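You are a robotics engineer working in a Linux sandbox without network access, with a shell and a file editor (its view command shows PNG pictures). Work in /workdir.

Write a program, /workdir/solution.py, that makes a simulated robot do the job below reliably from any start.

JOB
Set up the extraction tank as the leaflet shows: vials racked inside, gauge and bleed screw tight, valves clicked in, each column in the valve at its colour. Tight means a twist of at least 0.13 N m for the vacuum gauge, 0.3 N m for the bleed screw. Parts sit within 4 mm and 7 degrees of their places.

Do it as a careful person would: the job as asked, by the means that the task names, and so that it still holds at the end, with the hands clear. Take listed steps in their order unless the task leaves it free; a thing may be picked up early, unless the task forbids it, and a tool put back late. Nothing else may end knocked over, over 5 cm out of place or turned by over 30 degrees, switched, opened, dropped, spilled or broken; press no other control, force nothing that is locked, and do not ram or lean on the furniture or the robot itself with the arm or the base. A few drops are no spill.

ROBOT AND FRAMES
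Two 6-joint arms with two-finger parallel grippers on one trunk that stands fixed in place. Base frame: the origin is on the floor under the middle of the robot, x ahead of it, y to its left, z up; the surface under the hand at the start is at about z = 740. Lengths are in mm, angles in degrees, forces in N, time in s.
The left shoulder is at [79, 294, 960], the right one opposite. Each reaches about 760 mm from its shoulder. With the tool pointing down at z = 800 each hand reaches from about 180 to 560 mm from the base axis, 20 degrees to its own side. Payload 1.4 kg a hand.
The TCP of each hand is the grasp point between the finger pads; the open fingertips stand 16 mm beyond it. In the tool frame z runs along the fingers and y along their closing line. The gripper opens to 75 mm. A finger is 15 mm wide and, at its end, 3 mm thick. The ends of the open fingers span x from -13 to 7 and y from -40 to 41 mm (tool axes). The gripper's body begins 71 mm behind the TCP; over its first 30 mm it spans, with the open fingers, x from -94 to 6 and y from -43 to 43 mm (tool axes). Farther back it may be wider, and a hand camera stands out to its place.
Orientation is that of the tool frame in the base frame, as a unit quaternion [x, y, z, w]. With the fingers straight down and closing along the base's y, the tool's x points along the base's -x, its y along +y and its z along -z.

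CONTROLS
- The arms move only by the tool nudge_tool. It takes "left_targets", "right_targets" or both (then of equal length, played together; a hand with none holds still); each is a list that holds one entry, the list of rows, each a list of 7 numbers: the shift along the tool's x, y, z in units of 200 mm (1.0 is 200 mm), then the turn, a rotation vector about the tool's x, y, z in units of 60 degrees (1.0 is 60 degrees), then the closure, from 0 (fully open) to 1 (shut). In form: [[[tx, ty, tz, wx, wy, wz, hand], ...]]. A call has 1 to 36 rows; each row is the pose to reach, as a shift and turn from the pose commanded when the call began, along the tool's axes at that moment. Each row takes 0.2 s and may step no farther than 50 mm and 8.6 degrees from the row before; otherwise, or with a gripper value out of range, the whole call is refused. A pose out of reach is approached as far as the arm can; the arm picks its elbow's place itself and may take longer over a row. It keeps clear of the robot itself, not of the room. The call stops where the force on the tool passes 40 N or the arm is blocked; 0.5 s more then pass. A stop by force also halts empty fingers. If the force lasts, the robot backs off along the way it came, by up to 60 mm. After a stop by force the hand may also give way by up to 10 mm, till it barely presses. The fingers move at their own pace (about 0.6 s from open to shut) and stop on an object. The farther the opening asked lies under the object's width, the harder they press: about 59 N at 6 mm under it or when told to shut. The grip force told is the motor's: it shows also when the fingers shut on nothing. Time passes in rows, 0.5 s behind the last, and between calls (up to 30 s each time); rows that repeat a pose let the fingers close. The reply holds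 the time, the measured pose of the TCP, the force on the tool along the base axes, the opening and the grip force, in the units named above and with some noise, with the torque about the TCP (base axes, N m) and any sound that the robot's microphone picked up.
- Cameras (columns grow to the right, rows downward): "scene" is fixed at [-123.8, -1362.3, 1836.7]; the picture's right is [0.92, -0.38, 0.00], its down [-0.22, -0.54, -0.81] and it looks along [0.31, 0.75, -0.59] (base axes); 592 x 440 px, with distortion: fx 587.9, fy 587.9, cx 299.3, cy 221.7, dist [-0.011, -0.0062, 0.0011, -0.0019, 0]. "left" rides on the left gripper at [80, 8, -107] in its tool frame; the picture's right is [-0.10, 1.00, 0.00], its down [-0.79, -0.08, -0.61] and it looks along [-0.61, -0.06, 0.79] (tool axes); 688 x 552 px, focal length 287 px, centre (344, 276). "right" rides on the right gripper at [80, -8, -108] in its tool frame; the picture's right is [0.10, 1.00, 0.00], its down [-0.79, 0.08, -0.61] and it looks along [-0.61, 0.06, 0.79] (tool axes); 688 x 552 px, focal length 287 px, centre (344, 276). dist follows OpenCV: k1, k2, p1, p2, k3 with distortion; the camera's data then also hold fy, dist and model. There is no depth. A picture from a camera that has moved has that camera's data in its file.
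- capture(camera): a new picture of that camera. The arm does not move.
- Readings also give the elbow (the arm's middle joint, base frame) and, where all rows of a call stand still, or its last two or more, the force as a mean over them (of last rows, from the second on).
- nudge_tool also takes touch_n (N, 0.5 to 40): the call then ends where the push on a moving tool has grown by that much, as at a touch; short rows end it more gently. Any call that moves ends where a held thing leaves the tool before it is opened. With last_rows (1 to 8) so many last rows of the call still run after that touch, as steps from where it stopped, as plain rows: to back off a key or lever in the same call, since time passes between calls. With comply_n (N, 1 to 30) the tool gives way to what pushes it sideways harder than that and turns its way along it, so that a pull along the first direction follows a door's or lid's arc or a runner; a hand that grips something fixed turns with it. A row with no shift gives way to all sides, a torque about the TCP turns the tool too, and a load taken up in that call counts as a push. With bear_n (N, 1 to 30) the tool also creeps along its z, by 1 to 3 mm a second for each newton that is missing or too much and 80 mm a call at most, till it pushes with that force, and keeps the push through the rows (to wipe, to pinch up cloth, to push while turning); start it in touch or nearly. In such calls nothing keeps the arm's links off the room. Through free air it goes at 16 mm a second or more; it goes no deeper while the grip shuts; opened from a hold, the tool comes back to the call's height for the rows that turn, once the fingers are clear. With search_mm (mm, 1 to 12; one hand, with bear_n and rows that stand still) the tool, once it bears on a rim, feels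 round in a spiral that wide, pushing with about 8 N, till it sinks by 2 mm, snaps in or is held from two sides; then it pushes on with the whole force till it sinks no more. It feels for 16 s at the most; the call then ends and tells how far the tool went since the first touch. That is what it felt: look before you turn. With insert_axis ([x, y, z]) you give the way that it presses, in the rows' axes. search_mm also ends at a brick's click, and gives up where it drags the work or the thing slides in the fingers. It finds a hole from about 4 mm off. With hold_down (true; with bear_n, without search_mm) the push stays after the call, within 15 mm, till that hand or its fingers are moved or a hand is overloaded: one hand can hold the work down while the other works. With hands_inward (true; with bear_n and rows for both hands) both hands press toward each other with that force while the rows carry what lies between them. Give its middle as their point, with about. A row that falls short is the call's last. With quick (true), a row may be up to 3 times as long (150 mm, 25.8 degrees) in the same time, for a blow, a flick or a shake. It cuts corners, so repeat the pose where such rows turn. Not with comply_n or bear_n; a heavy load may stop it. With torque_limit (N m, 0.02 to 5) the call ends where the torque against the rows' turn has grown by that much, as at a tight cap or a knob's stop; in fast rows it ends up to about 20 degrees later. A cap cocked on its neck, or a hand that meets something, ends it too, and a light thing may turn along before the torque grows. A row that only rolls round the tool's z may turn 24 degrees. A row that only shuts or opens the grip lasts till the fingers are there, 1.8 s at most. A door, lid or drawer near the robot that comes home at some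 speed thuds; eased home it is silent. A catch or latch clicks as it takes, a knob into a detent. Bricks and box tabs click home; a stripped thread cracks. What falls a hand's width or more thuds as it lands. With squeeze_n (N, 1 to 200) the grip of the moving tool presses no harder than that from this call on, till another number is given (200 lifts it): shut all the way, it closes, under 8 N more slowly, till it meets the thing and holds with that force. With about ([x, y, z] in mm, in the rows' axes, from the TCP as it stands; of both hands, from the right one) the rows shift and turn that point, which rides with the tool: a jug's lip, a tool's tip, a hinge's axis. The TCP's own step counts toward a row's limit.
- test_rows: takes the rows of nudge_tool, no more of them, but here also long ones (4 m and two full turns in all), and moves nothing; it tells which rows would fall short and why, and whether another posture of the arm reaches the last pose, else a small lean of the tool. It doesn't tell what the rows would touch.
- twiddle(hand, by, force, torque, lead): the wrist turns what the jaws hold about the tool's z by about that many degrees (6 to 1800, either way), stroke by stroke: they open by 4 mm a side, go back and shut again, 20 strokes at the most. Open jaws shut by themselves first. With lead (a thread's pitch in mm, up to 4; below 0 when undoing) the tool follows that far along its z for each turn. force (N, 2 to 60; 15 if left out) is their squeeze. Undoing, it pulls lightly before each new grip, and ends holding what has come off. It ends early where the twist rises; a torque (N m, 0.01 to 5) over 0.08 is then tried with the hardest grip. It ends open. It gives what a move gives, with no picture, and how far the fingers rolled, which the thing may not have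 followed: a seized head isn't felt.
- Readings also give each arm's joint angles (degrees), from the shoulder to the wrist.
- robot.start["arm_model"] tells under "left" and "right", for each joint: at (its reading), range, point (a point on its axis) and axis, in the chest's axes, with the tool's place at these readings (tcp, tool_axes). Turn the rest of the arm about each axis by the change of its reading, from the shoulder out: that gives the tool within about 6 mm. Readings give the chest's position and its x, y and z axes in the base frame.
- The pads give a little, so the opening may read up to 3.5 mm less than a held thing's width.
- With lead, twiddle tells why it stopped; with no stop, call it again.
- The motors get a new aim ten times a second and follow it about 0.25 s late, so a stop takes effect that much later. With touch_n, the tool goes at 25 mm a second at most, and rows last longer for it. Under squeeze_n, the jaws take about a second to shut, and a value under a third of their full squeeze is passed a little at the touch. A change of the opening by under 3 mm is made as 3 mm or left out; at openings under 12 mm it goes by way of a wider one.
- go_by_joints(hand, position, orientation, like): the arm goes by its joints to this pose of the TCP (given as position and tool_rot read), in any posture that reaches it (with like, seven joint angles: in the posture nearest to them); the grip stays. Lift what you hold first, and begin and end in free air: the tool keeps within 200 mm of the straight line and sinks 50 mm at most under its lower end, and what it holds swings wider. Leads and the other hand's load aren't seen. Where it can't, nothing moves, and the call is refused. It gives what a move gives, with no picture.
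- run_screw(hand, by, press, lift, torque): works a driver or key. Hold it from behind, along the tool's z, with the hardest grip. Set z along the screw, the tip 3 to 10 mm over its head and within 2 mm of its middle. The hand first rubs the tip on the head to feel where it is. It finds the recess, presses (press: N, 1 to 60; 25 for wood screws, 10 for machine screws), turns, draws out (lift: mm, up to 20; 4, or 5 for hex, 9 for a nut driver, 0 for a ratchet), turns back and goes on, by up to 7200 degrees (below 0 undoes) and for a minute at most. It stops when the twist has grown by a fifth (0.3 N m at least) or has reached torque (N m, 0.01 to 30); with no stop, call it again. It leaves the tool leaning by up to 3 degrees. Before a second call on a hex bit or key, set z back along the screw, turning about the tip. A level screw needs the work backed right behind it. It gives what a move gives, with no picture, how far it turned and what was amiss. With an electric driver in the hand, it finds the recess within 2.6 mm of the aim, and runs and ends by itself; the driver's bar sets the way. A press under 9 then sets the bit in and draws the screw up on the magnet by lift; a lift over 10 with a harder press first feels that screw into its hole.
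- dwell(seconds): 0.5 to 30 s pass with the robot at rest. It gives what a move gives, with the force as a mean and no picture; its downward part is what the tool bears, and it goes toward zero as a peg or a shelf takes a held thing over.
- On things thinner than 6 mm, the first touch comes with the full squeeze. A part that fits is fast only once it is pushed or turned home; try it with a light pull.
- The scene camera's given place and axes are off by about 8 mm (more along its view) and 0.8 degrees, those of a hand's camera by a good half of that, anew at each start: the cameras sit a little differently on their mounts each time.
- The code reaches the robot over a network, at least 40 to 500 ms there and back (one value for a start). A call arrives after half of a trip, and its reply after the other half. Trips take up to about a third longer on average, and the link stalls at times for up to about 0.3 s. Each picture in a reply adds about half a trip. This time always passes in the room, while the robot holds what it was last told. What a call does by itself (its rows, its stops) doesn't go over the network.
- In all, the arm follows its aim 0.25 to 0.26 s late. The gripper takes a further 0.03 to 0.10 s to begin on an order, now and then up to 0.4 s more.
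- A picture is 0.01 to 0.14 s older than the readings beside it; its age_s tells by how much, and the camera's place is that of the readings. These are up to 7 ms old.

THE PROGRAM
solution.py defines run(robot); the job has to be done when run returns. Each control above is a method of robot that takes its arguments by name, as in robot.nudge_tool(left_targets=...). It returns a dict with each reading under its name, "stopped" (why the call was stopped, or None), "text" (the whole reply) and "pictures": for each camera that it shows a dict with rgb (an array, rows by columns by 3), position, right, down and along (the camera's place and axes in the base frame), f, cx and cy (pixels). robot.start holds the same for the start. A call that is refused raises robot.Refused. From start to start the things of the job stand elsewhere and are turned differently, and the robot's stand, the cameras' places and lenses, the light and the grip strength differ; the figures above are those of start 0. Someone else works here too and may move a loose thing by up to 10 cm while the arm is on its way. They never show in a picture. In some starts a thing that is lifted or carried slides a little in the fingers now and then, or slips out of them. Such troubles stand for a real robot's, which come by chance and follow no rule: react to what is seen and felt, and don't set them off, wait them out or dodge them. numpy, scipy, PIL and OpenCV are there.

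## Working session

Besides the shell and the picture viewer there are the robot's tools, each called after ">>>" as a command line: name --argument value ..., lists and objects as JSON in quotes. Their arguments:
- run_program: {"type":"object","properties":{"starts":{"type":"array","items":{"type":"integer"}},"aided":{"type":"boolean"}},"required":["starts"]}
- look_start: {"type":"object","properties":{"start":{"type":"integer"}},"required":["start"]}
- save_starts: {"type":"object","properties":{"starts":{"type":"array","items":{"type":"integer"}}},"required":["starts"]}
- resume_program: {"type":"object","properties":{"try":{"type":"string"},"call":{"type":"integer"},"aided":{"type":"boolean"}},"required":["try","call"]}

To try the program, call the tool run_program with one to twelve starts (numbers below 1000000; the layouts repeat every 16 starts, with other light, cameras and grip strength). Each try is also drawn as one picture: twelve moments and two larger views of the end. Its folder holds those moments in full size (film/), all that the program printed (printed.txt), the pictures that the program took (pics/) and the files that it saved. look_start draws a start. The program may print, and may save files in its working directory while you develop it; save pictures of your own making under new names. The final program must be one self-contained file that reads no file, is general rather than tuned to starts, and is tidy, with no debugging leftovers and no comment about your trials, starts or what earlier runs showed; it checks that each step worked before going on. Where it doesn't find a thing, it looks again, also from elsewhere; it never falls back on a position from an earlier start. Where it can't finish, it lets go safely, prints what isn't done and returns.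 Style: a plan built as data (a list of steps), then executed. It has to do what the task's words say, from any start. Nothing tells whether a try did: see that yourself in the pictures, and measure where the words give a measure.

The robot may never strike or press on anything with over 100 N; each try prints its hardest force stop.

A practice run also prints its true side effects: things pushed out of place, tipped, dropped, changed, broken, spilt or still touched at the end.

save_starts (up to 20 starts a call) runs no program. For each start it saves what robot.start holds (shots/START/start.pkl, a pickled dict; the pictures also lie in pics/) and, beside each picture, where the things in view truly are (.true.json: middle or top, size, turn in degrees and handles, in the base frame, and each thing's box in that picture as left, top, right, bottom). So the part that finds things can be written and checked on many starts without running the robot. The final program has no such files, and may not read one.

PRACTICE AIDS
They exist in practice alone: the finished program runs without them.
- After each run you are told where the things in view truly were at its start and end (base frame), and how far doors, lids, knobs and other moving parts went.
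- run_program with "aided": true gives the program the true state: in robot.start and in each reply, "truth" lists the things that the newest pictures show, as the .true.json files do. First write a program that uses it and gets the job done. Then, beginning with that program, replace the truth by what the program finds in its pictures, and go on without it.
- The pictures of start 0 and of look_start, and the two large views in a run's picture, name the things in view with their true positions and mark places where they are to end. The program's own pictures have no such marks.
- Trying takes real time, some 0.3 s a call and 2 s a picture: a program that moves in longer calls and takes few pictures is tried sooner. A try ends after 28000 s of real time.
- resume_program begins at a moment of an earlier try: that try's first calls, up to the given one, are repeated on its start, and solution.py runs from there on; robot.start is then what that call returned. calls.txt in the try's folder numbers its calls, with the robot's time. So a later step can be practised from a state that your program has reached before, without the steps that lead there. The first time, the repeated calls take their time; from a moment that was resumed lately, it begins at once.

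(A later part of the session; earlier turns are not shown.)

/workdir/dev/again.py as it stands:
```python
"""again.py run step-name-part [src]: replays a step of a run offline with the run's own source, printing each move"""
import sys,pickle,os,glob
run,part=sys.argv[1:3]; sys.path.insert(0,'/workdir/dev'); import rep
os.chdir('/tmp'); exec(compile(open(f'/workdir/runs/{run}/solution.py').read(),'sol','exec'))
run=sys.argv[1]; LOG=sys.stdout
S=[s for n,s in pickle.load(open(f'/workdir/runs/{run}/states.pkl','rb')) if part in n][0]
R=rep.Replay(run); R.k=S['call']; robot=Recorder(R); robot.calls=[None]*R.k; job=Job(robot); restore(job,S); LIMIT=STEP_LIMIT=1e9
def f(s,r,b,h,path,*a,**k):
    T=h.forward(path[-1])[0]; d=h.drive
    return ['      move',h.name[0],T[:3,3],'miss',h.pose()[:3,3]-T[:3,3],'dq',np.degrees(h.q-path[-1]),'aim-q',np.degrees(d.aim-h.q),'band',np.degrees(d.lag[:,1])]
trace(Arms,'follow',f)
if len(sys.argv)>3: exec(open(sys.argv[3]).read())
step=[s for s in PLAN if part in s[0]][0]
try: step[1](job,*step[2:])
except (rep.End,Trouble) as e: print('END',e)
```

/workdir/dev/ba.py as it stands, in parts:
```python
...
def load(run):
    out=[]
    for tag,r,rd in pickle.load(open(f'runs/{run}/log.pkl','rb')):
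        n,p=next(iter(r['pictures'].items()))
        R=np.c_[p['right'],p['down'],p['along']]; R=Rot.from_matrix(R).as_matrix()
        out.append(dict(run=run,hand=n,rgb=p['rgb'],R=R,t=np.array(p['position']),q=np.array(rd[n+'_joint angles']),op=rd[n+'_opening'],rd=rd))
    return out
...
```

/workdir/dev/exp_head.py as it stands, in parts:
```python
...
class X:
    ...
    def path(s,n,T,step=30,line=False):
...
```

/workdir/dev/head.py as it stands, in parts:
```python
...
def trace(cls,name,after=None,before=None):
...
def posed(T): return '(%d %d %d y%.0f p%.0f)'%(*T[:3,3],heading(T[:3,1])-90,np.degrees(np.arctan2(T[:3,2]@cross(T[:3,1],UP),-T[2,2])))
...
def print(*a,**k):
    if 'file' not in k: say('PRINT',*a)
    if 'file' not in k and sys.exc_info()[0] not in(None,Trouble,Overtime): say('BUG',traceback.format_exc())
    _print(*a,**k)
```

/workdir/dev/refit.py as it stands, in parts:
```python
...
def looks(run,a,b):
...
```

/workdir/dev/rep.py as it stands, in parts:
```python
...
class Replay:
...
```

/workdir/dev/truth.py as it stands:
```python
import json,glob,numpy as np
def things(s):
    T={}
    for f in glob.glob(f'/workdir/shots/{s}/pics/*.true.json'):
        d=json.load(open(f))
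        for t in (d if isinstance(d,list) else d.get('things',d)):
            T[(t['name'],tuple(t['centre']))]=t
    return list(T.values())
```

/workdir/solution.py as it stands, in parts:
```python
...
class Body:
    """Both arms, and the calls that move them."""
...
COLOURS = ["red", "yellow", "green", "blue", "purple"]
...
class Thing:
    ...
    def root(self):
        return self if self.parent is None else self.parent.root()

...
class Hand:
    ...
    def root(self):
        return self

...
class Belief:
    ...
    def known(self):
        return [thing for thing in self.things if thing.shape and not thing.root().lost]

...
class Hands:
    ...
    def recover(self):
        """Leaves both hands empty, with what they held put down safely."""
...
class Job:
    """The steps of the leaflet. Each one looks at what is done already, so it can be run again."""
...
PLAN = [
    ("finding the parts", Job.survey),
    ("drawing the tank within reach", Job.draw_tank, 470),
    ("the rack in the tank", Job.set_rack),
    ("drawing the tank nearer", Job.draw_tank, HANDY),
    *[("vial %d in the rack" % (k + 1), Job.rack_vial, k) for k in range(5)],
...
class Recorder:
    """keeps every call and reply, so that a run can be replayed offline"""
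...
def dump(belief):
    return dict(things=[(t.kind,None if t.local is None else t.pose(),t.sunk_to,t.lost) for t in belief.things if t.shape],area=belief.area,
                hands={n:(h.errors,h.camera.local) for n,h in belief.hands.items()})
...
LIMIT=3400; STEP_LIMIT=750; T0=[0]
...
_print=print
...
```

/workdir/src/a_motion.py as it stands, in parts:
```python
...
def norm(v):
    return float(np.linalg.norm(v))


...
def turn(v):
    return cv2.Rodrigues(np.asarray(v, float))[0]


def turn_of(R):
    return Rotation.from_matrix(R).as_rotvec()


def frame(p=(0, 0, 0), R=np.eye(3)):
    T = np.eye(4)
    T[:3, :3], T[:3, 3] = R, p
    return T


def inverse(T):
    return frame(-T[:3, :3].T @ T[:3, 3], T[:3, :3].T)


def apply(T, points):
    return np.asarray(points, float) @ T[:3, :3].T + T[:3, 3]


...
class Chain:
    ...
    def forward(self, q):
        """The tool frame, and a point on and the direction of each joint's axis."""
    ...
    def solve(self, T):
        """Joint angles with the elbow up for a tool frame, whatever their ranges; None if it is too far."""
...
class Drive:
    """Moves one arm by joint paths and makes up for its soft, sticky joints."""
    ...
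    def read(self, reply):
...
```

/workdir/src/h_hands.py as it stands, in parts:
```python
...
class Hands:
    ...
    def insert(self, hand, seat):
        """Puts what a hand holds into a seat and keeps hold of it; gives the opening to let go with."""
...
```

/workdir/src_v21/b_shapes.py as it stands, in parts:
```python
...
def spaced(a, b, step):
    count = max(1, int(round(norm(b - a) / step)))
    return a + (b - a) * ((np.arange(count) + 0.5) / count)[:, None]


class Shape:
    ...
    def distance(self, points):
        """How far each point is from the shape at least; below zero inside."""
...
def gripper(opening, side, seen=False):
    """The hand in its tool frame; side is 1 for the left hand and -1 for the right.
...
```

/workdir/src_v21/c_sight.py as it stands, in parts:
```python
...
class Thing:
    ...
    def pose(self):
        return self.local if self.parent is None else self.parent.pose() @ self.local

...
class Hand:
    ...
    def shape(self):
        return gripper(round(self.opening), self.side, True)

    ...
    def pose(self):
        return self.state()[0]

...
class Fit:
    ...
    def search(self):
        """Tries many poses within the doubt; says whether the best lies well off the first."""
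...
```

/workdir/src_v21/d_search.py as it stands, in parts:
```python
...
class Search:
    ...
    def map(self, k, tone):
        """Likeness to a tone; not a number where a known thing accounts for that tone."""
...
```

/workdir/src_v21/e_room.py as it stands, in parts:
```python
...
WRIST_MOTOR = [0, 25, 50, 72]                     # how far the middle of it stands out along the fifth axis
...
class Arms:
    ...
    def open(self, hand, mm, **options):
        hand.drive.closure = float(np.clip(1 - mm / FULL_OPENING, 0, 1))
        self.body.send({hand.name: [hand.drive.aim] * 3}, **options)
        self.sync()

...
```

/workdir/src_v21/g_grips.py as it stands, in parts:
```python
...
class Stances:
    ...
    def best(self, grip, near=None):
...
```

```bash
cd /workdir; awk '/STEP column 1/,/STEP column 4/' runs/023_start80/log.txt | grep -v "lower\|push" | cut -c1-170; python dev/pcrop.py 023_start80 299,201,775 700 965 110
```

```text
 844  1976 STEP column 1 in its valve
 844  1976  plan purple [381.5 137.6 781. ] axis [-0.  0.  1.] right a-15 w15 [ 0.  0. 32.] cost 2.7   0.7s
 847  1987   look r 
 850  1993   straddle (380 137 784 y-195 p-15) err [-0.5  0.3 -1.7] open 32
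 851  1995   grasp 15.1/14.8
 853  1997   look r pur0.88 shift [ 0.1 -0.  -1.3] 0.7deg
 855  2003   look r pur0.83 shift [ 0.3  0.  -0.8] 0.3deg
 855  2003   carry (398 -188 919 y-255 p-16) open 15.1 [-7.4 -5.5 15.7] lean 1.2
 857  2012   look l rac0.58 pur0.94 shift [-0.8  0.   1. ] 0.3deg
 858  2020   side look [-7.4 -5.5 15.7] -> [-6.1 -4.2 14.8] lean 1.2
 866  2032   look r pur0.88 shift [ 0.7  0.  -0.5] 0.5deg
 866  2032   entered [-0.3  0.2  1.2] lean 0.2 
 870  2039   look r 
 870  2039  put purple [-0.2 -0.   2.7] lean 0.1
 870  2039 STEP column 2 in its valve
 870  2039  plan blue [396.6 227.8 774.2] axis [-0. -0.  1.] left a45 w15 [ 0.  0. 60.] cost 5.0   0.9s
 873  2054   look l yel0.06
 883  2072   straddle (394 225 803 y0 p45) err [-1.8  0.6  0.2] open 32
 884  2074   grasp 18.7/14.8
 886  2076   look l blu0.96 shift [ 1.5  1.2 -2.7] 3.2deg
 888  2082   look l blu0.96 shift [ 2.2 -0.7 -3.1] 2.7deg
 888  2082   carry (403 -160 931 y-45 p48) open 18.7 [ -0.8 -13.9   0.1] lean 3.8
 890  2089   look r rac0.55 blu0.97 scr0.59 shift [-0.7 -0.1  0.1] 2.1deg
 891  2094   side look [ -0.8 -13.9   0.1] -> [ -0.8 -15.1   0.4] lean 2.6
 901  2110   look l blu0.93 val0.40 shift [ 5.1  0.5 -7.8] 5.4deg
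 901  2110   entered [-0.5  0.3  1.1] lean 3.6 
 905  2116   look l 
 905  2116  put blue [ 0.2 -0.4 -0.6] lean 4.8
 905  2116 STEP column 3 in its valve
 905  2116  plan green [602.   90.1 774.6] axis [ 0. -0.  1.] left a30 w15 [ 0.  0. 60.] cost 2.8   0.5s
 907  2123   look l 
 913  2133   straddle (598 91 804 y-15 p30) err [ 0.1  2.4 -2.3] open 32
 914  2135   grasp 18.2/14.8
 916  2137   look l gre0.91 shift [ 1.9 -2.5 -0.4] 3.6deg
 918  2142   look l gre0.93 shift [ 1.  -0.1 -0.6] 1.4deg
 918  2142   carry (400 -114 945 y-44 p31) open 18.2 [-3.9 -0.7 14.6] lean 3.1
 920  2149   look r rac0.43 gre0.92 shift [-0.8  0.1 -2.3] 2.1deg
 921  2155   side look [-3.9 -0.7 14.6] -> [-5.1 -1.  16.2] lean 1.3
 931  2172   NOT ENTERED [-4.1  7.7 11.5] lean 0.6 
 934  2173   look l gre0.93 shift [ 0.9 -0.4  2.1] 2.7deg
 942  2189   NOT ENTERED [-5.5  7.3 19.7] lean 0.3 
 945  2190   look l gre0.90 shift [ 1.  -0.1 -0.6] 1.4deg
 947  2198   look r rac0.36 gre0.93 shift [-0.6  0.1 -2.3] 1.8deg
 948  2204   side look [-5.4  6.8 31.4] -> [-5.6  7.  35.2] lean 1.1
 955  2214   look l rac0.44 gre0.93 shift [-0.   0.   2.2] 0.4deg
 955  2214   entered [ 0.6 -0.4 -0.6] lean 0.8 
 959  2220   look l 
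 959  2220  put green [ 1.  -1.1 -2.5] lean 2.0
 959  2220 STEP column 4 in its valve
203 203 11
```

View /workdir/v/a.png

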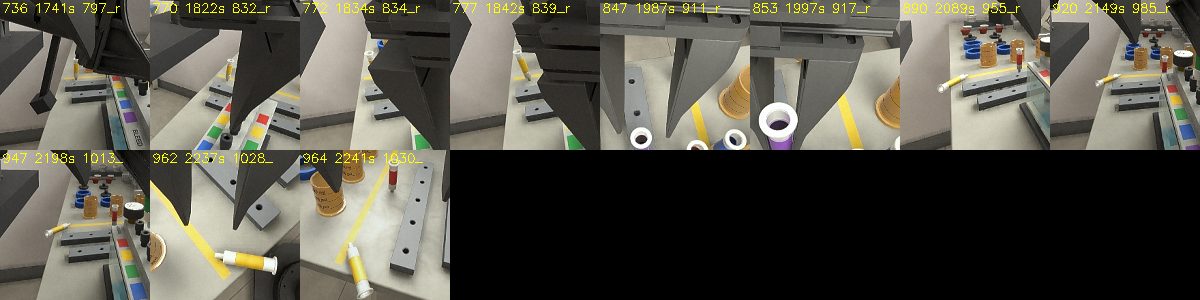

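```bash
cd /workdir; cat dev/rep.py | head -60; cat > /tmp/hook.py <<'E'
Y=job.parts['yellow'][0]
def g(s,r,b,h,path,*a,**k):
    cloud=apply(b,Y.shape.cloud); best=(1e9,)
    for i,q in enumerate(list(path)+[h.q]):
        T,J,A=h.forward(q)
        d=gripper(round(h.opening),h.side).distance(apply(inverse(T),cloud)); j=d.argmin()
        wrist=apply(T,h.chain.wrist); motor=wrist+np.outer(WRIST_MOTOR,h.side*A[4]); links=np.vstack([spaced(J[2],J[3],30),spaced(J[3],wrist,20),motor])
        dl=np.linalg.norm(links[:,None]-cloud,axis=2).min()-46
        if min(d[j],dl)<best[0]: best=(min(d[j],dl),i,len(path),'hand %.0f links %.0f'%(d[j],dl),apply(inverse(T),cloud[j]),posed(T))
    return best[0]<70 and ['          NEAR',*best[1:]]
trace(Arms,'follow',g,lambda *a,**k:Y.pose())
E
export OPENBLAS_NUM_THREADS=1; for st in "valve 5" "column 1" "column 2"; do timeout 300 python dev/again.py 023_start80 "$st" /tmp/hook.py 2>&1 | grep -B1 "NEAR" | cut -c1-200 | head -40; done
```

```text
from lib import *
import time
from truth import things as truth_things
class End(Exception): pass
def load_calls(run):
    start,calls=pickle.load(open(f'/workdir/runs/{run}/calls.pkl','rb'))
    files=sorted((f for f in glob.glob(f'/workdir/runs/{run}/pics/*.png') if not os.path.basename(f).startswith('000_')),key=lambda f:int(os.path.basename(f).split('_')[0]))
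    for c in calls:
        if c[0]=='capture' and not isinstance(c[2],str):
            for p in c[2]['pictures'].values():
                if isinstance(p['rgb'],int): p['rgb']=files[p['rgb']]
    return start,calls
class Replay:
    Refused=KeyError
    def __init__(s,run):
        s.start,s.calls=load_calls(run); s.k=0; s.npic=0
    def __getattr__(s,name):
        def call(**k):
            if s.k>=len(s.calls): raise End()
            n,k0,r=s.calls[s.k][:3]; s.k+=1
            if n!=name: raise End('diverged at %d: %s for %s'%(s.k,name,n))
            s.npic+=name=='capture'
            return full(r)
        return call
def full(r):
    if r.get('pictures'): r=dict(r); r['pictures']={n:{**p,'rgb':np.ascontiguousarray(cv2.imread(p['rgb'])[...,::-1]) if isinstance(p['rgb'],str) else cv2.imdecode(p['rgb'],-1)} for n,p in r['pictures'].items()}
    return r
def setup(robot):
    body=Body(robot); B=Belief(body,robot.start['pictures']); arms=Arms(body,B); return body,B,arms,Eyes(body,B,arms)
def shots_of(run):
    "(hand, picture, readings) of every capture"
    R=Replay(run); body=Body(R); out=[]
    for c in R.calls:
        n,k,r=c[:3]
        if isinstance(r,str) or n=='test_rows': continue
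        if n=='capture': out.append((k['camera'],full(r)['pictures'][k['camera']],c[3] if len(c)>3 else body.readings()))
        else: body.take(r)
    return R.start,out
def offline_survey(run):
    start,S=shots_of(run); body,B,arms,eyes=setup(FakeRobot(start)); V=[]; left=list(S)
    def views_of(hand,looks,origin=(0,0)):
        for _ in looks:
            if not left or left[0][0]!=hand.name: return
            n,p,r=left.pop(0); V.append(View(B,hand,p,r)); V[-1].grey=hand.grey; yield V[-1]
    eyes.doubts=[]; _r=eyes.replay
    def replay(views): eyes.last=_r(views); return eyes.last
    eyes.replay=replay; eyes.bears_out=lambda t,v:eyes.doubts.append(t) or True
    eyes.views_of=views_of; eyes.survey(); return B,eyes,V
def wire(view,B,things,s=2,gain=150):
    B.advance(view.readings); eye=view.hand.camera.pose()
    im=np.ascontiguousarray(cv2.resize(np.clip(view.image*gain,0,255).astype(np.uint8)[...,::-1],None,fx=s,fy=s,interpolation=cv2.INTER_CUBIC))
    for t in things:
        T=t.pose(); pts=t.shape.edges(apply(inverse(T),eye[:3,3]),3)[0]; px,l=view.project(eye,apply(T,pts))
        for p in px[(l[:,2]>30)&view.inside(px)]: cv2.circle(im,tuple(np.round(((p+.5)*s-.5)*16).astype(int)),10,(0,255,0),-1,cv2.LINE_AA,4)
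    return np.ascontiguousarray(im[::-1,::-1])
def compare(B,s):
    TT=truth_things(s%16); C=np.array([t['centre'] for t in TT]); lid=B.things[2]
    W=[T for k,T in true_things(s) if k=='lid'][0]@inverse(lid.pose()); o=[]
    for t in B.things[2:]:
        if t.lost: o.append(t.kind[:3]+':LOST'); continue
 848  1989       move r [380.9 137.9 839.8] miss [-2.3 -2.  -1.4] dq [ 0.2  0.4 -0.6  1.1  0.1  0.2] aim-q [-0.8  1.6 -1.   0.3 -0.1  0.3] band [0.4 0.9 0.6 0.7 0.5 0.4]
 848  1989           NEAR 3 3 hand 55 links 134 [-98.8 -38.8   2.7] (378 135 838 y-195 p-15)
 849  1992       move r [380.9 137.9 784.7] miss [1.2 3.  3.3] dq [ 0.   1.  -2.8  1.7  0.   0.1] aim-q [-0.9  0.6  1.8 -1.4 -0.1 -0.5] band [0.4 0.9 0.7 0.7 0.5 0.4]
 849  1992           NEAR 6 7 hand 11 links 81 [-86.7 -36.  -49.3] (380 137 784 y-195 p-15)
 850  1993       move r [380.1 135.8 782.7] miss [0.3 2.4 0.6] dq [-0.   0.3 -0.8  0.2 -0.4  0.1] aim-q [-0.8 -1.4  2.5 -1.4  0.3 -0.7] band [0.4 0.9 0.7 0.7 0.5 0.4]
 850  1993           NEAR 0 1 hand 9 links 79 [-85.9 -38.1 -51.1] (380 135 782 y-195 p-15)
--
 852  1997       move r [379.4 136.5 827.6] miss [ 0.5 -0.5 -4.2] dq [-0.1  0.5 -0.2 -0.1 -0.2  0. ] aim-q [-0.7 -1.7  0.6  0.2  0.  -0.6] band [0.4 0.9 0.7 0.7 0.5 0.4]
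 852  1997           NEAR 0 6 hand 16 links 87 [-87.3 -38.  -42.9] (379 136 790 y-195 p-15)
--
 854  2003       move r [ 404.9 -183.3  928.1] miss [-6.7 -5.3 -8.6] dq [-0.2 -0.6  2.9 -1.3 -0.1 -0.4] aim-q [-0.5  0.8 -1.1  0.1  1.1  0.6] band [0.4 1.  0.6 0.7 0.5 0.4]
 854  2003           NEAR 0 21 hand 45 links 123 [-96.9 -37.7  -8.4] (379 136 825 y-195 p-14)
 872  2054       move l [390.9 227.7 855.2] miss [-22.5  10.3 -11.7] dq [-2.2 -2.3  3.4  1.8 -3.9 -3.8] aim-q [-0.2  1.5  3.4 -7.1 -0.7  2.3] band [0.5 0.8 0.5 0.8 0.3 0.1]
 872  2054           NEAR 27 27 hand 32 links 144 [ 75.2 -44.7 -19.1] (368 238 843 y-3 p42)
--
 874  2056       move l [394.  225.9 833.3] miss [-2.1  2.5  0.7] dq [-0.4 -0.8  0.8 -0.4 -0.3 -0.4] aim-q [ 0.2  2.2  1.6 -6.7 -0.5  2.8] band [0.5 0.8 0.6 0.8 0.3 0.1]
 874  2056           NEAR 3 3 hand 31 links 128 [ 90.7 -18.6 -57.3] (391 228 833 y-0 p45)
 875  2058       move l [394.1 225.9 803.5] miss [-4.7  3.3 -1.5] dq [-0.3 -0.5  1.1 -0.4 -0.1 -0.3] aim-q [ 0.5  2.7  1.8 -6.4 -0.4  3. ] band [0.5 0.9 0.5 0.8 0.3 0.1]
 875  2058           NEAR 3 4 hand 17 links 98 [ 76.4 -20.5 -85.4] (394 225 803 y-0 p45)
 876  2060       move l [394.1 225.9 833.3] miss [ 3.8 -2.1  2.1] dq [ 0.1  0.4 -1.2  0.8  0.   0.5] aim-q [ 0.4  0.6  2.  -5.6 -0.5  2.5] band [0.5 0.9 0.4 0.6 0.3 0.1]
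 876  2060           NEAR 0 3 hand 20 links 107 [ 83.2 -27.  -76.1] (390 228 812 y0 p45)
 877  2062       move l [394.1 225.9 803.5] miss [-2.   5.7  0.2] dq [-0.8 -0.6  0.6  0.1  0.   0.2] aim-q [ 0.1  3.1  2.1 -7.  -0.5  2.1] band [0.5 0.9 0.4 0.6 0.3 0.1]
 877  2062           NEAR 4 5 hand 17 links 98 [ 76.4 -20.5 -85.4] (394 225 803 y-0 p45)
 878  2063       move l [394.1 225.9 833.3] miss [1.4 1.2 1.3] dq [-0.3 -0.2  0.1 -0.4  0.   0.2] aim-q [ 0.6  0.8  1.9 -5.2 -1.1  2. ] band [0.5 0.9 0.4 0.6 0.3 0.2]
 878  2063           NEAR 0 3 hand 19 links 108 [ 82.8 -22.9 -77.5] (392 229 813 y1 p45)
 879  2065       move l [394.1 225.9 803.5] miss [-6.  -0.4 -0.6] dq [ 0.4 -0.9  0.6  1.1  0.   0.2] aim-q [ 0.3  3.5  2.  -7.6 -1.1  1.8] band [0.5 0.9 0.4 0.6 0.3 0.2]
 879  2065           NEAR 3 4 hand 17 links 98 [ 76.4 -20.5 -85.5] (394 225 803 y-0 p45)
 880  2067       move l [394.1 225.9 833.3] miss [ 0.1  1.4 -0.7] dq [-0.3  0.1 -0.1  0.1 -0.1 -0. ] aim-q [-0.2  0.6  2.  -5.4 -1.   2.1] band [0.5 0.9 0.4 0.6 0.3 0.2]
 880  2067           NEAR 0 3 hand 21 links 108 [ 81.9 -24.8 -76.1] (390 225 813 y-0 p44)
 881  2068       move l [394.1 225.9 803.5] miss [-4.8  0.6 -0.3] dq [ 0.2 -0.8  0.7  0.6  0.2  0. ] aim-q [ 0.5  3.2  2.  -7.2 -0.6  2. ] band [0.4 1.1 0.3 0.7 0.3 0.2]
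 881  2068           NEAR 3 4 hand 17 links 98 [ 76.4 -20.5 -85.5] (394 225 803 y-0 p45)
 882  2070       move l [394.1 225.9 833.3] miss [ 2.7  0.2 -0.1] dq [-0.1  0.5 -0.2 -0.6  0.1  0. ] aim-q [-0.2  0.6  1.7 -5.1 -1.2  2. ] band [0.4 1.1 0.2 0.8 0.3 0.2]
 882  2070           NEAR 0 3 hand 20 links 108 [ 82.3 -25.4 -76.9] (390 226 813 y-0 p45)
 883  2072       move l [394.1 225.9 803.5] miss [-1.8  0.6  0.2] dq [-0.1 -0.4  0.2  0.4 -0.3 -0.1] aim-q [ 0.8  3.3  2.  -7.1 -0.9  2.1] band [0.4 1.2 0.2 0.9 0.3 0.2]
 883  2072           NEAR 3 4 hand 17 links 98 [ 76.4 -20.5 -85.5] (394 225 803 y-0 p45)
--
 885  2076       move l [392.1 225.7 841.3] miss [ 1.3 -2.4 -0.7] dq [ 0.3  0.5 -0.2 -0.4  0.   0. ] aim-q [ 0.4  0.4  1.8 -5.  -1.   2.1] band [0.4 1.2 0.2 0.9 0.3 0.2]
 885  2076           NEAR 0 5 hand 18 links 106 [ 81.5 -25.3 -79.3] (392 225 811 y-0 p45)
--
 887  2082       move l [ 400.4 -144.9  955.8] miss [  2.8 -14.7 -24.7] dq [ 0.2  4.1 -1.1 -2.8 -1.   1.7] aim-q [ 0.2 -1.3  2.8 -4.   0.   0.4] band [0.4 1.2 0.2 0.9 0.3 0.2]
 887  2082           NEAR 0 22 hand 39 links 137 [ 92.4 -17.9 -46.3] (393 223 842 y-1 p45)
```

```bash
cd /workdir; cat > dev/drift.py <<'E'
"""drift.py run: integrates the rows and compares the command with the reading"""
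import sys; sys.path.insert(0,'/workdir/dev')
from rep import *
import rep
def series(run):
    start,calls=pickle.load(open(f'/workdir/runs/{run}/calls.pkl','rb'))
    told=lambda r,n:frame(r[n+'_position'],Rotation.from_quat(r[n+'_tool_rot']).as_matrix())
    D={n:Drive(n,start) for n in('left','right')}
    cmd={n:D[n].chain.forward(D[n].motors)[0] for n in D}; out={n:[] for n in D}
    for k,(name,kw,r) in enumerate(c[:3] for c in calls):
        if name!='nudge_tool' or isinstance(r,str): continue
        for n in D:
            D[n].read(r)
            if n+'_targets' not in kw: continue
            rows=kw[n+'_targets'][0]; short=re.search(r"out of reach.*?row (\d+)", r["text"])
            row=np.array(rows[int(short[1])-1] if short else rows[-1])
            cmd[n]=cmd[n]@frame(200*row[:3],turn(np.radians(60*row[3:6])))
            if r['stopped']: cmd[n]=D[n].chain.forward(D[n].motors)[0]
            q=D[n].chain.solve(cmd[n]); T=D[n].chain.forward(D[n].motors)[0]
            out[n].append((k+1,cmd[n].copy(),T,None if q is None else q-D[n].motors,r['stopped'],bool(short),len(rows),D[n].motors.copy(),r))
    return out
if __name__=='__main__':
    out=series(sys.argv[1]); n=sys.argv[2]; a,b=map(int,sys.argv[3:5]); least=int(sys.argv[5])
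    for k,C,T,dq,st,sh,m,q,r in out[n]:
        if a<=k<=b and (m>=least or st or sh): print(k,m,T[:3,3].round(),'cmd-read',(C-T)[:3,3],np.degrees(turn_of(C[:3,:3]@T[:3,:3].T)),'dq',None if dq is None else np.degrees(dq),st or '','SHORT'*sh)
E
python dev/drift.py 023_start80 left 0 1050 20 | cut -c1-200
```

```text
23 21 [367. 111. 916.] cmd-read [-3.01  0.9   2.95] [ 0.28 -0.26  0.38] dq [ 0.33 -0.81  0.35  0.53  0.49  0.64]  
27 26 [278. 450. 999.] cmd-read [3.91 3.68 0.51] [ 0.05 -0.54 -0.05] dq [-0.34  0.72 -0.76 -0.42 -0.36 -0.32]  
58 34 [592. -16. 894.] cmd-read [-0.39 -0.4  -8.38] [0.5  0.31 0.12] dq [ 0.14  0.75  0.25 -0.44  0.35  0.06]  
66 24 [ 282.  452. 1004.] cmd-read [ 2.04  2.27 -1.46] [-0.03 -0.25 -0.24] dq [-0.26  0.44 -0.06 -0.55 -0.29 -0.44]  
74 27 [495.  -7. 890.] cmd-read [ 0.34 -0.65 -8.9 ] [ 0.65  0.38 -0.04] dq [ 0.14  1.3  -0.53 -0.08  0.32 -0.  ]  
92 25 [ 280.  450. 1004.] cmd-read [ 4.72  2.27 -0.23] [-0.1  -0.32 -0.2 ] dq [-0.    0.93 -0.79 -0.34 -0.31 -0.13]  
120 25 [385. -28. 953.] cmd-read [-1.13 -1.92 -6.  ] [ 0.21  0.16 -0.42] dq [ 0.25  0.64  0.47 -0.84 -0.11 -0.15]  
122 25 [ 279.  451. 1003.] cmd-read [4.23 3.68 0.34] [ 0.23 -0.72  0.27] dq [-0.28  0.54 -0.54 -0.73 -0.21  0.04]  
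151 28 [470.  -5. 888.] cmd-read [ 0.25 -1.54 -7.93] [0.36 0.24 0.18] dq [ 0.18  0.99 -0.06 -0.49  0.25  0.31]  
169 26 [ 278.  451. 1003.] cmd-read [5.4  2.04 1.02] [ 0.07 -0.46 -0.03] dq [ 0.16  0.84 -0.98 -0.28 -0.17  0.18]  
171 26 [409.  -9. 886.] cmd-read [ 1.48 -2.6  -4.46] [ 0.31 -0.32  0.2 ] dq [ 0.3   0.85 -0.38 -0.45  0.56  0.36]  
189 25 [ 281.  452. 1004.] cmd-read [ 2.91  2.05 -0.8 ] [-0.07 -0.5  -0.06] dq [-0.22  0.41 -0.18 -0.6  -0.4  -0.2 ]  
345 21 [314.  72. 967.] cmd-read [ 2.34 -3.54  2.77] [-0.4  -0.43  0.11] dq [ 0.24  0.45 -0.65 -0.36  0.26  0.23]  
347 22 [ 282.  452. 1009.] cmd-read [ 4.03  2.58 -1.43] [-0.29 -0.27 -0.03] dq [-0.22  0.95 -0.55 -0.45 -0.45 -0.15]  
437 34 [ 371. -110.  970.] cmd-read [ 1.21 -6.36 -2.24] [-0.35 -0.46 -0.73] dq [ 0.37  1.08 -0.93 -0.54 -0.15 -0.39]  
439 32 [ 279.  451. 1002.] cmd-read [ 5.32  3.8  -0.36] [ 0.18 -0.65  0.13] dq [-0.17  0.82 -0.65 -0.8  -0.23  0.01]  
577 30 [317.  43. 969.] cmd-read [ 3.77 -0.43 -1.93] [ 0.26 -0.46 -0.17] dq [-0.26  0.71 -0.08 -0.71  0.03 -0.66]  
579 26 [ 276.  455. 1004.] cmd-read [ 7.    3.73 -0.98] [ 0.13 -0.53 -0.13] dq [ 0.08  1.21 -0.87 -0.85 -0.21 -0.  ]  
595 33 [455.  53. 828.] cmd-read [ 5.55 -1.64 -2.13] [-0.11 -0.27  0.01] dq [-0.17  1.14 -1.42 -0.   -0.02 -0.17]  
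602 20 [404. -93. 910.] cmd-read [ 4.81  0.09 -3.34] [ 0.09 -0.43  0.15] dq [-0.28  1.01 -1.14 -0.09  0.32 -0.24]  
651 28 [ 275.  449. 1000.] cmd-read [6.34 4.79 0.14] [ 0.43 -0.84  0.29] dq [-0.16  0.86 -0.8  -0.99 -0.09  0.16]  
690 36 [409. -73. 977.] cmd-read [ 3.96 -3.04 -2.12] [-0.25 -0.32 -0.57] dq [-0.06  1.4  -1.79  0.48 -0.25 -0.77]  
693 36 [ 274.  447. 1002.] cmd-read [ 3.05  5.69 -3.17] [-0.1   0.07  0.35] dq [-0.67  1.29 -0.49 -0.68 -0.12 -0.31]  
720 32 [366. 151. 972.] cmd-read [ 5.38 -1.09 -2.57] [ 0.5  -0.52 -0.58] dq [-0.23  0.91 -0.01 -1.17  0.36 -1.03]  
732 31 [ 382. -154. 1000.] cmd-read [ 3.34 -2.77  1.21] [-1.3  -0.55  0.45] dq [-0.16  0.66 -0.35 -1.61  0.26  0.16]  
748 5 [ 389. -187.  911.] cmd-read [0. 0. 0.] [0. 0. 0.] dq [ 0. -0.  0.  0. -0.  0.] stopped in row 5 (left hand): the arm was blocked; the commanded pose is now the measured one 
758 26 [367. -55. 989.] cmd-read [-0.99  3.31  4.03] [-2.53 -0.93  0.04] dq [-0.55 -4.89  7.73 -5.3  -1.06 -0.27]  
764 24 [ 281.  443. 1013.] cmd-read [ -6.22   3.03 -22.13] [-3.32 -2.27  0.53] dq [-4.01 -1.36  6.14 -4.96 -4.86 -2.17]  
802 36 [418. -90. 952.] cmd-read [ 1.03 -3.14  5.14] [-3.18 -1.49 -0.1 ] dq [-0.26 -2.98  5.4  -5.8  -1.6   0.36]  
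804 36 [ 279.  445. 1017.] cmd-read [ -5.69   2.02 -24.23] [-3.15 -1.7   0.43] dq [-3.48 -1.05  6.35 -5.   -4.3  -1.88]  
856 32 [321.   2. 952.] cmd-read [ 0.45 -1.6  -1.33] [-2.8  -1.84  0.26] dq [-0.17 -1.66  3.93 -5.77 -0.58  0.68]  
858 30 [ 290.  456. 1022.] cmd-read [ -2.6    3.82 -21.69] [-3.14 -2.52  0.55] dq [-3.54 -0.92  5.74 -5.24 -4.75 -1.58]  
872 28 [377. 234. 857.] cmd-read [-1.01 -3.32 -9.83] [-2.7  -1.79  1.2 ] dq [-0.05  1.52  3.39 -7.04 -0.67  2.38]  
887 22 [ 404. -172.  950.] cmd-read [ 0.4  -1.31  4.13] [-2.12 -1.25  0.26] dq [ 0.05 -1.35  2.85 -3.92  0.12  0.35]  
960 27 [ 286.  446. 1021.] cmd-read [ -5.84   3.02 -25.25] [-3.19 -1.97  0.58] dq [-3.7  -1.27  6.82 -5.51 -4.5  -1.91]  
971 28 [266. 204. 903.] cmd-read [  1.26  -3.48 -11.63] [-3.12 -1.77  0.58] dq [-0.99 -1.3   4.15 -5.67 -2.25 -0.02]  
973 36 [215. 153. 889.] cmd-read [-1.33 -6.73 -9.13] [-2.82 -1.62  0.78] dq [ 0.88 -1.34  3.54 -4.93 -0.67  1.85]  
977 21 [ 293.  446. 1021.] cmd-read [ -2.44   4.9  -21.06] [-3.   -2.34  0.47] dq [-3.59 -0.78  5.53 -5.13 -4.56 -1.83]  
998 25 [ 416.  119. 1042.] cmd-read [-5.14  1.99 -2.04] [-3.1  -1.31 -0.12] dq [-1.2  -3.26  5.91 -4.24 -2.94 -0.68]  
1000 28 [ 279.  444. 1012.] cmd-read [ -4.38   4.62 -23.5 ] [-2.88 -1.7   1.16] dq [-3.61 -0.46  5.74 -5.04 -3.89 -1.42]  
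1011 36 [ 207.  384. 1364.] cmd-read [-21.5   14.14 -18.16] [-2.51 -2.41  0.56] dq [ 118.85    2.71   23.52 -233.5   -87.45  164.06]  SHORT
1012 28 [394. 205. 857.] cmd-read [ 0.44 -3.94  1.37] [-2.41 -2.64  0.23] dq [-0.14 -1.73  3.03 -4.52 -1.32  0.97]  
1039 24 [ 285.  448. 1015.] cmd-read [ -3.44   2.73 -16.84] [-2.65 -2.9   0.93] dq [-3.34 -1.63  5.3  -4.73 -4.32 -1.24]  
```

```bash
cd /workdir; cat > /tmp/d2.py <<'E'
import sys; sys.path.insert(0,'/workdir/dev')
from drift import *
for run in sorted(glob.glob('/workdir/runs/02[13]_*')):
    run=os.path.basename(run); out=series(run); o=[run[4:]]
    for n in out:
        segs=[[]]; why=['start']
        for k,C,T,dq,st,sh,m,q,r in out[n]:
            if st: segs.append([]); why.append('%d%s'%(k,'T' if 'torque' in st else 'B' if 'blocked' in st else 'F' if 'force' in st else '?'))
            elif m>=15 and not sh: segs[-1].append(np.r_[norm((C-T)[:3,3]),np.degrees(turn_of(C[:3,:3]@T[:3,:3].T))])
        o.append('\n   '+n[0]+' '+'; '.join('%s n%d max%.0fmm %.1fdeg'%(w,len(s),np.percentile(np.array(s)[:,0],90),norm(np.median(np.array(s)[:,1:],0))) for w,s in zip(why,segs) if len(s)>1))
    print(*o)
E
python /tmp/d2.py
```

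```text
start101 
   l start n39 max11mm 0.3deg 
   r start n29 max26mm 0.7deg; 361T n24 max20mm 0.7deg; 495T n36 max9mm 0.5deg
start106 
   l start n39 max12mm 0.6deg; 924F n14 max19mm 2.3deg 
   r start n33 max28mm 0.5deg; 428T n23 max22mm 0.7deg; 559T n7 max5mm 0.6deg; 609F n2 max4mm 0.9deg; 645F n32 max8mm 0.4deg
start127 
   l start n35 max31mm 0.8deg; 518T n26 max14mm 0.6deg 
   r start n26 max24mm 0.5deg; 364T n12 max7mm 0.5deg; 650F n25 max6mm 0.8deg
start48 
   l start n40 max8mm 0.5deg 
   r start n30 max33mm 0.4deg; 363T n23 max23mm 1.0deg; 495T n39 max7mm 0.5deg
start49 
   l start n31 max14mm 0.6deg; 723B n15 max14mm 1.4deg 
   r start n34 max23mm 0.4deg; 399T n23 max23mm 0.6deg; 531T n24 max10mm 0.6deg
start52 
   l start n35 max9mm 0.3deg 
   r start n22 max26mm 0.6deg; 344T n25 max24mm 0.9deg; 480T n31 max8mm 0.5deg
start55 
   l start n23 max30mm 0.8deg; 446T n29 max9mm 0.4deg 
   r start n21 max8mm 0.3deg; 297? n29 max26mm 0.9deg; 578T n29 max6mm 0.6deg
start59 
   l start n25 max34mm 0.7deg; 395T n33 max14mm 0.6deg 
   r start n44 max20mm 0.4deg; 528T n9 max6mm 1.1deg; 622B n25 max6mm 1.3deg
start76 
   l start n44 max13mm 0.4deg 
   r start n29 max31mm 0.4deg; 334T n22 max22mm 0.6deg; 465T n13 max7mm 0.3deg; 666F n20 max11mm 2.1deg
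start77 
   l start n36 max21mm 0.4deg 
   r start n26 max26mm 0.6deg; 324T n23 max20mm 0.9deg; 454T n15 max7mm 0.5deg; 666B n11 max7mm 1.1deg
start86 
   l start n50 max18mm 0.5deg 
   r start n28 max35mm 0.3deg; 350T n24 max25mm 0.8deg; 496T n9 max8mm 0.4deg; 578F n4 max6mm 1.0deg; 645F n23 max18mm 1.8deg
start98 
   l start n26 max30mm 0.6deg; 370T n22 max10mm 0.6deg; 732? n14 max7mm 0.2deg 
   r start n36 max28mm 0.9deg; 503T n35 max8mm 0.4deg
start143 
   l start n35 max29mm 0.6deg; 509T n25 max9mm 0.4deg 
   r start n24 max25mm 0.7deg; 375T n36 max7mm 0.6deg
start80 
   l start n30 max8mm 0.4deg; 748B n19 max24mm 3.4deg 
   r start n33 max31mm 0.4deg; 413T n23 max24mm 0.5deg; 549T n42 max8mm 0.4deg
start89 
   l start n25 max29mm 0.8deg; 357T n13 max7mm 0.2deg; 609B n27 max8mm 1.4deg 
   r start n42 max26mm 0.3deg; 490T n36 max6mm 0.3deg
start92 
   l start n21 max36mm 0.8deg; 380T n32 max9mm 0.5deg 
   r start n20 max13mm 0.1deg; 285? n25 max18mm 0.6deg; 510T n31 max8mm 0.5deg
```

```bash
cd /workdir; python - <<'E'
import pickle,numpy as np
L=pickle.load(open('runs/023_start80/looks.pkl','rb'))
for l in L:
    if l['call']>700 and l['call']<900:
        y=[t for t in l['things'] if t[0]=='yellow']
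        if y and y[0][2] is not None: print(l['call'],l['eye'][:3,3].round(),round(y[0][2],2))
E
grep -n "heard\|thud\|<nudge" runs/023_start80/log.txt | awk '$2>700' | cut -c1-200 | head -20; paste <(grep capture runs/023_start80/calls.txt) <(ls runs/023_start80/pics | grep png | grep -v ^000 | sort -n) | awk '$1>800 && $1<880 {printf "%s %s; ", $1,$5}'
```

```text
722 [357.  16. 919.] 0.83
731 [363.  18. 919.] 0.85
873 [237. 255. 870.] 0.06
346: 713  1676      <nudge_tool>  heard: snap
362: 748  1767      <nudge_tool> stopped in row 5 (left hand): the arm was blocked; the commanded pose is now the measured one stopped in row 5 (left hand): the arm was blocked; the commanded pose is 
411: 839  1969      <nudge_tool>  heard: snap
498:1011  2384      <nudge_tool>  left hand out of reach, approached as far as the arm can: row 18 (row 18: joint 4 at its end (1 is at the shoulder); short by 6.0 mm and 1.0 degrees)
801 864_right.png; 803 866_left.png; 815 878_right.png; 817 880_right.png; 818 881_right.png; 827 890_right.png; 831 895_right.png; 833 897_right.png; 844 908_right.png; 847 911_right.png; 853 917_right.png; 855 919_right.png; 857 921_left.png; 866 930_right.png; 870 934_right.png; 873 938_left.png; 
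```

```bash
cd /workdir; python - <<'E'
import cv2,numpy as np
f=lambda n:cv2.imread('/workdir/runs/023_start80/pics/%s.png'%n)[::-1,::-1]
cv2.imwrite('/workdir/v/b.png',np.vstack([np.hstack([f('911_right'),f('917_right')]),np.hstack([f('921_left'),f('938_left')])]))
E
```

```text
(no output)
```

View /workdir/v/b.png

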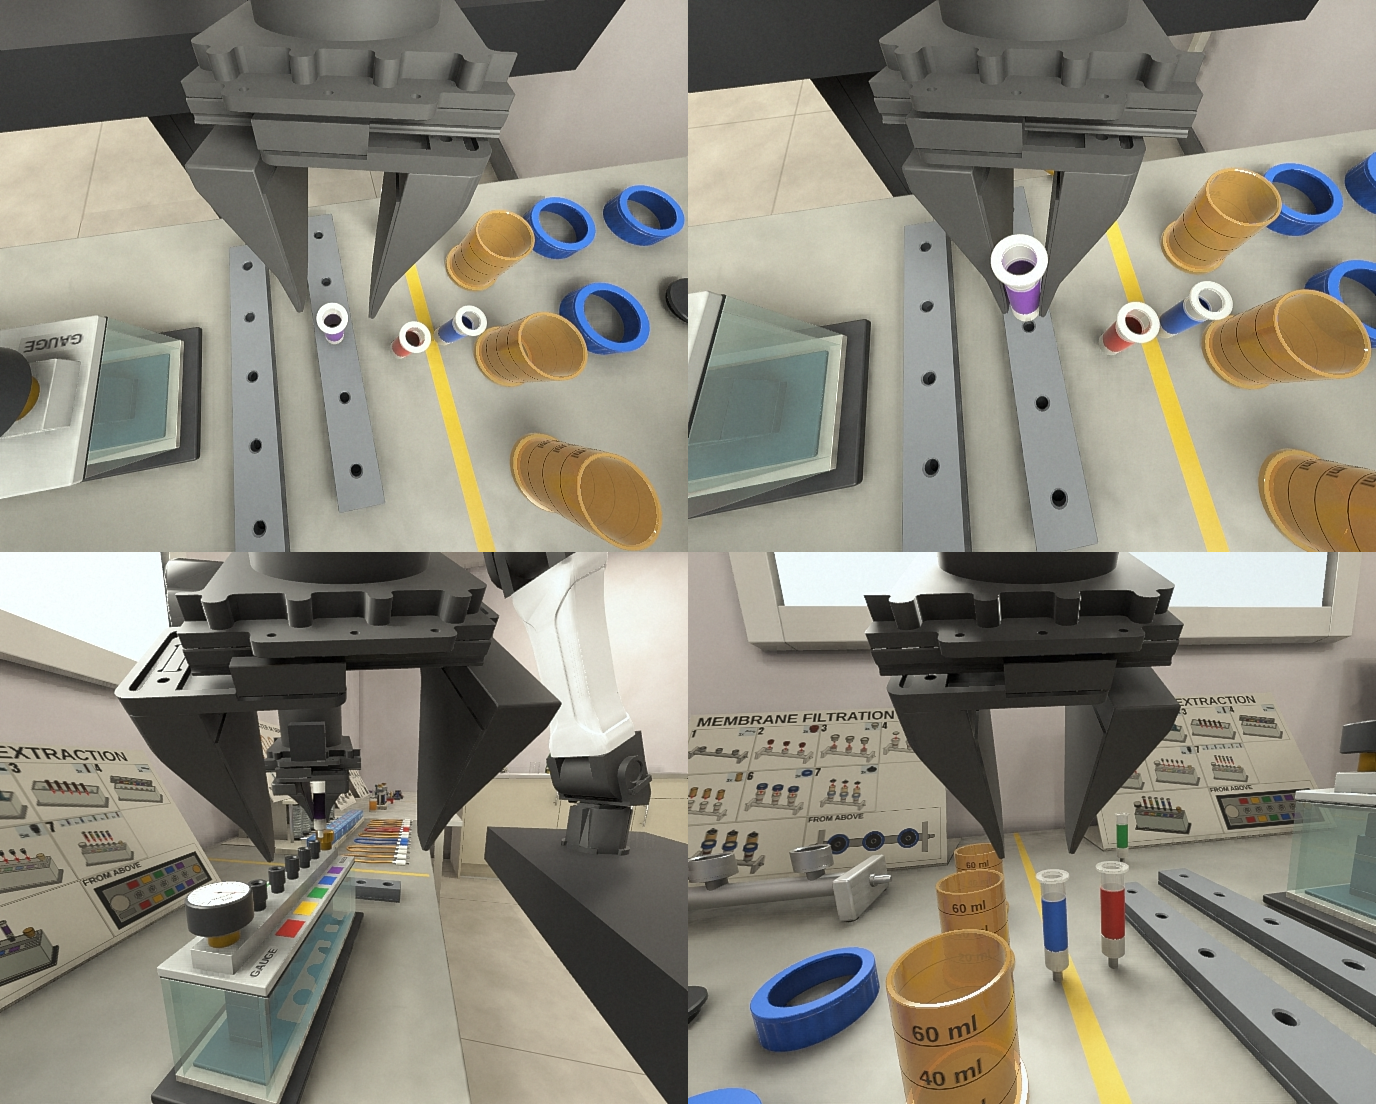

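```bash
cd /workdir; python - <<'E'
import pickle,numpy as np,cv2
L=pickle.load(open('runs/023_start80/looks.pkl','rb'))
ims=[]
for c,n in((847,'911_right'),(853,'917_right')):
    l=[l for l in L if l['call']==c][0]; E=l['eye']; im=cv2.imread('runs/023_start80/pics/%s.png'%n); im=cv2.resize(im,None,fx=3,fy=3,interpolation=cv2.INTER_CUBIC)
    def pr(P):
        d=(np.array(P)-E[:3,3])@E[:3,:3]; return tuple(((np.array([344,276])+287*d[:2]/d[2]+.5)*3).astype(int))
    cv2.line(im,pr([287.6,200.6,763]),pr([287.6,200.6,794]),(0,0,255),1); m=np.array([248.9,191.1,747]); a=np.array([-.8,-.6,0]); cv2.line(im,pr(m-12*a),pr(m+20*a),(0,255,0),1)
    ims.append(np.ascontiguousarray(im[::-1,::-1][350:800,800:1400]))
cv2.imwrite('v/b.png',np.hstack(ims))
E
```

```text
(no output)
```

View /workdir/v/b.png

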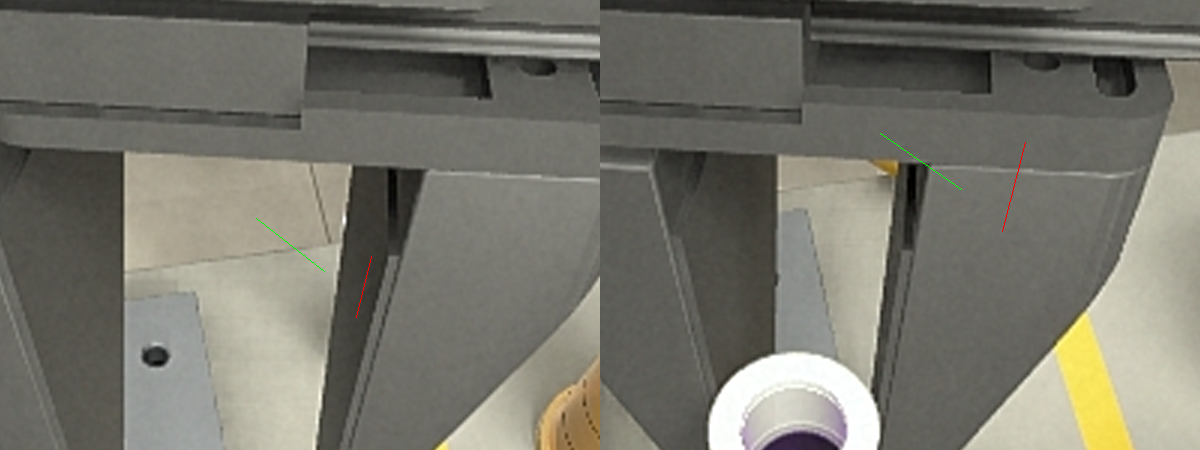

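```bash
cd /workdir; cat > dev/whole.py <<'E'
"""whole.py run..: replays whole runs offline with their own source and dumps every move"""
import sys,pickle,os,glob
sys.path.insert(0,'/workdir/dev'); import rep
RUN=sys.argv[1]; os.makedirs('/tmp/w/'+RUN,exist_ok=True); os.chdir('/tmp/w/'+RUN); exec(compile(open(f'/workdir/runs/{RUN}/solution.py').read(),'sol','exec'))
EV=[]; JOB=[None]; LIMIT=STEP_LIMIT=1e9
_follow=Body.follow; _send=Body.send; DEPTH=[0]
def follow(s,paths,wrenches=None,slop=np.inf,**o):
    k0=len(REC[0].calls); pre={n:(s.drives[n].q.copy(),s.drives[n].aim.copy()) for n in paths}; DEPTH[0]=1
    done=_follow(s,paths,wrenches,slop,**o); DEPTH[0]=0; B=JOB[0].belief
    for n,p in paths.items():
        d=s.drives[n]; h=B.hands[n]
        EV.append(dict(n=n,k0=k0,k1=len(REC[0].calls),path=np.array(p),wrench=bool(wrenches),slop=slop,done=done,stop=s.stop,before=pre[n][0],aim0=pre[n][1],aim=d.aim.copy(),way=d.way.copy(),q=d.q.copy(),motors=d.motors.copy(),told=d.told.copy(),lag=d.lag.copy(),
            T=[h.forward(q)[0] for q in list(p)+[d.q]],opening=d.opening,closure=d.closure,held=h.held and (h.held.kind,h.held.local),edge=B.edge,area=B.area,
            things=[(t.kind,t.pose(),t.parent is None) for t in B.known() if t.root() is not h and t.kind in COLOURS+['vial']]))
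    return done
def send(s,aims,**o):
    k0=len(REC[0].calls); done=_send(s,aims,**o)
    if not DEPTH[0] and not done:
        for n in aims: EV.append(dict(n=n,k0=k0,k1=len(REC[0].calls),path=None,done=False,stop=s.stop,aim=s.drives[n].aim.copy(),motors=s.drives[n].motors.copy(),q=s.drives[n].q.copy()))
    return done
Body.follow=follow; Body.send=send
robot=Recorder(rep.Replay(RUN)); job=JOB[0]=Job(robot)
def perform(job,words,action,*a):
    for _ in range(3):
        try: job.hands.recover(); action(job,*a); return True
        except Trouble: pass
try:
    for step in PLAN:
        if not perform(job,*step): break
except rep.End as e: _print(RUN,'END',e)
_print(RUN,len(robot.calls),len(robot.r.calls)); pickle.dump(EV,open('/tmp/w/%s.pkl'%RUN,'wb'))
E
export OPENBLAS_NUM_THREADS=1; (echo 023_start80 021_start106 021_start76 021_start86 021_start49 023_start89 021_start127 021_start59 021_start77 021_start98 023_start143 023_start92 021_start101 021_start48 021_start52 021_start55 | tr ' ' '\n' | xargs -P2 -n1 python dev/whole.py > /tmp/whole.log 2>&1 &) ; grep -n "area" src/*.py | cut -c1-220
```

```text
src/c_sight.py:183:        self.area = None                          # the corners of the part of the bench that the job takes up
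src/e_room.py:14:        self.hand, self.area = hand, belief.area
src/e_room.py:32:        if self.area is None:
src/e_room.py:36:            (_, right), (back, left) = self.area
src/f_eyes.py:246:        origin = np.r_[self.random.uniform(-40, 40, 2) + [belief.area[:, 0].mean(), self.parts["lid"][0].middle()[1]], 0]
src/f_eyes.py:251:            box = belief.area + [[0, -130 - farther], [60 + farther, 130 + farther]]
src/f_eyes.py:278:        if belief.area is not None:
src/f_eyes.py:279:            belief.area = np.sort(np.vstack([belief.area, thing.middle()[:2]]), 0)[[0, -1]]
src/f_eyes.py:372:                        belief.area = area_of([thing for thing in belief.known() if thing not in doubtful])
src/f_eyes.py:380:        belief.area[0, 0] = max(belief.area[0, 0], belief.edge)
src/f_eyes.py:384:        (front, right), (_, left) = self.belief.area
src/f_eyes.py:415:def area_of(things):
src/f_eyes.py:417:    area = extent(things)
src/f_eyes.py:418:    area[0, 0] = extent(thing for thing in things if thing.kind not in HOLDERS)[0, 0]
src/f_eyes.py:419:    return area
src/g_grips.py:178:        """By how much a place is too near to the sides of the job's area, where other people's things may stand."""
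src/g_grips.py:179:        right, left = self.belief.area[:, 1]
src/g_grips.py:184:        (front, right), (back, left) = self.belief.area
src/g_grips.py:205:            rolls_off = (1 + 2 * (thing.kind == "vial")) * abs(R[1, 2]) * max(0, 1.5 - (spot[0] - self.belief.area[0, 0]) / 80)
```

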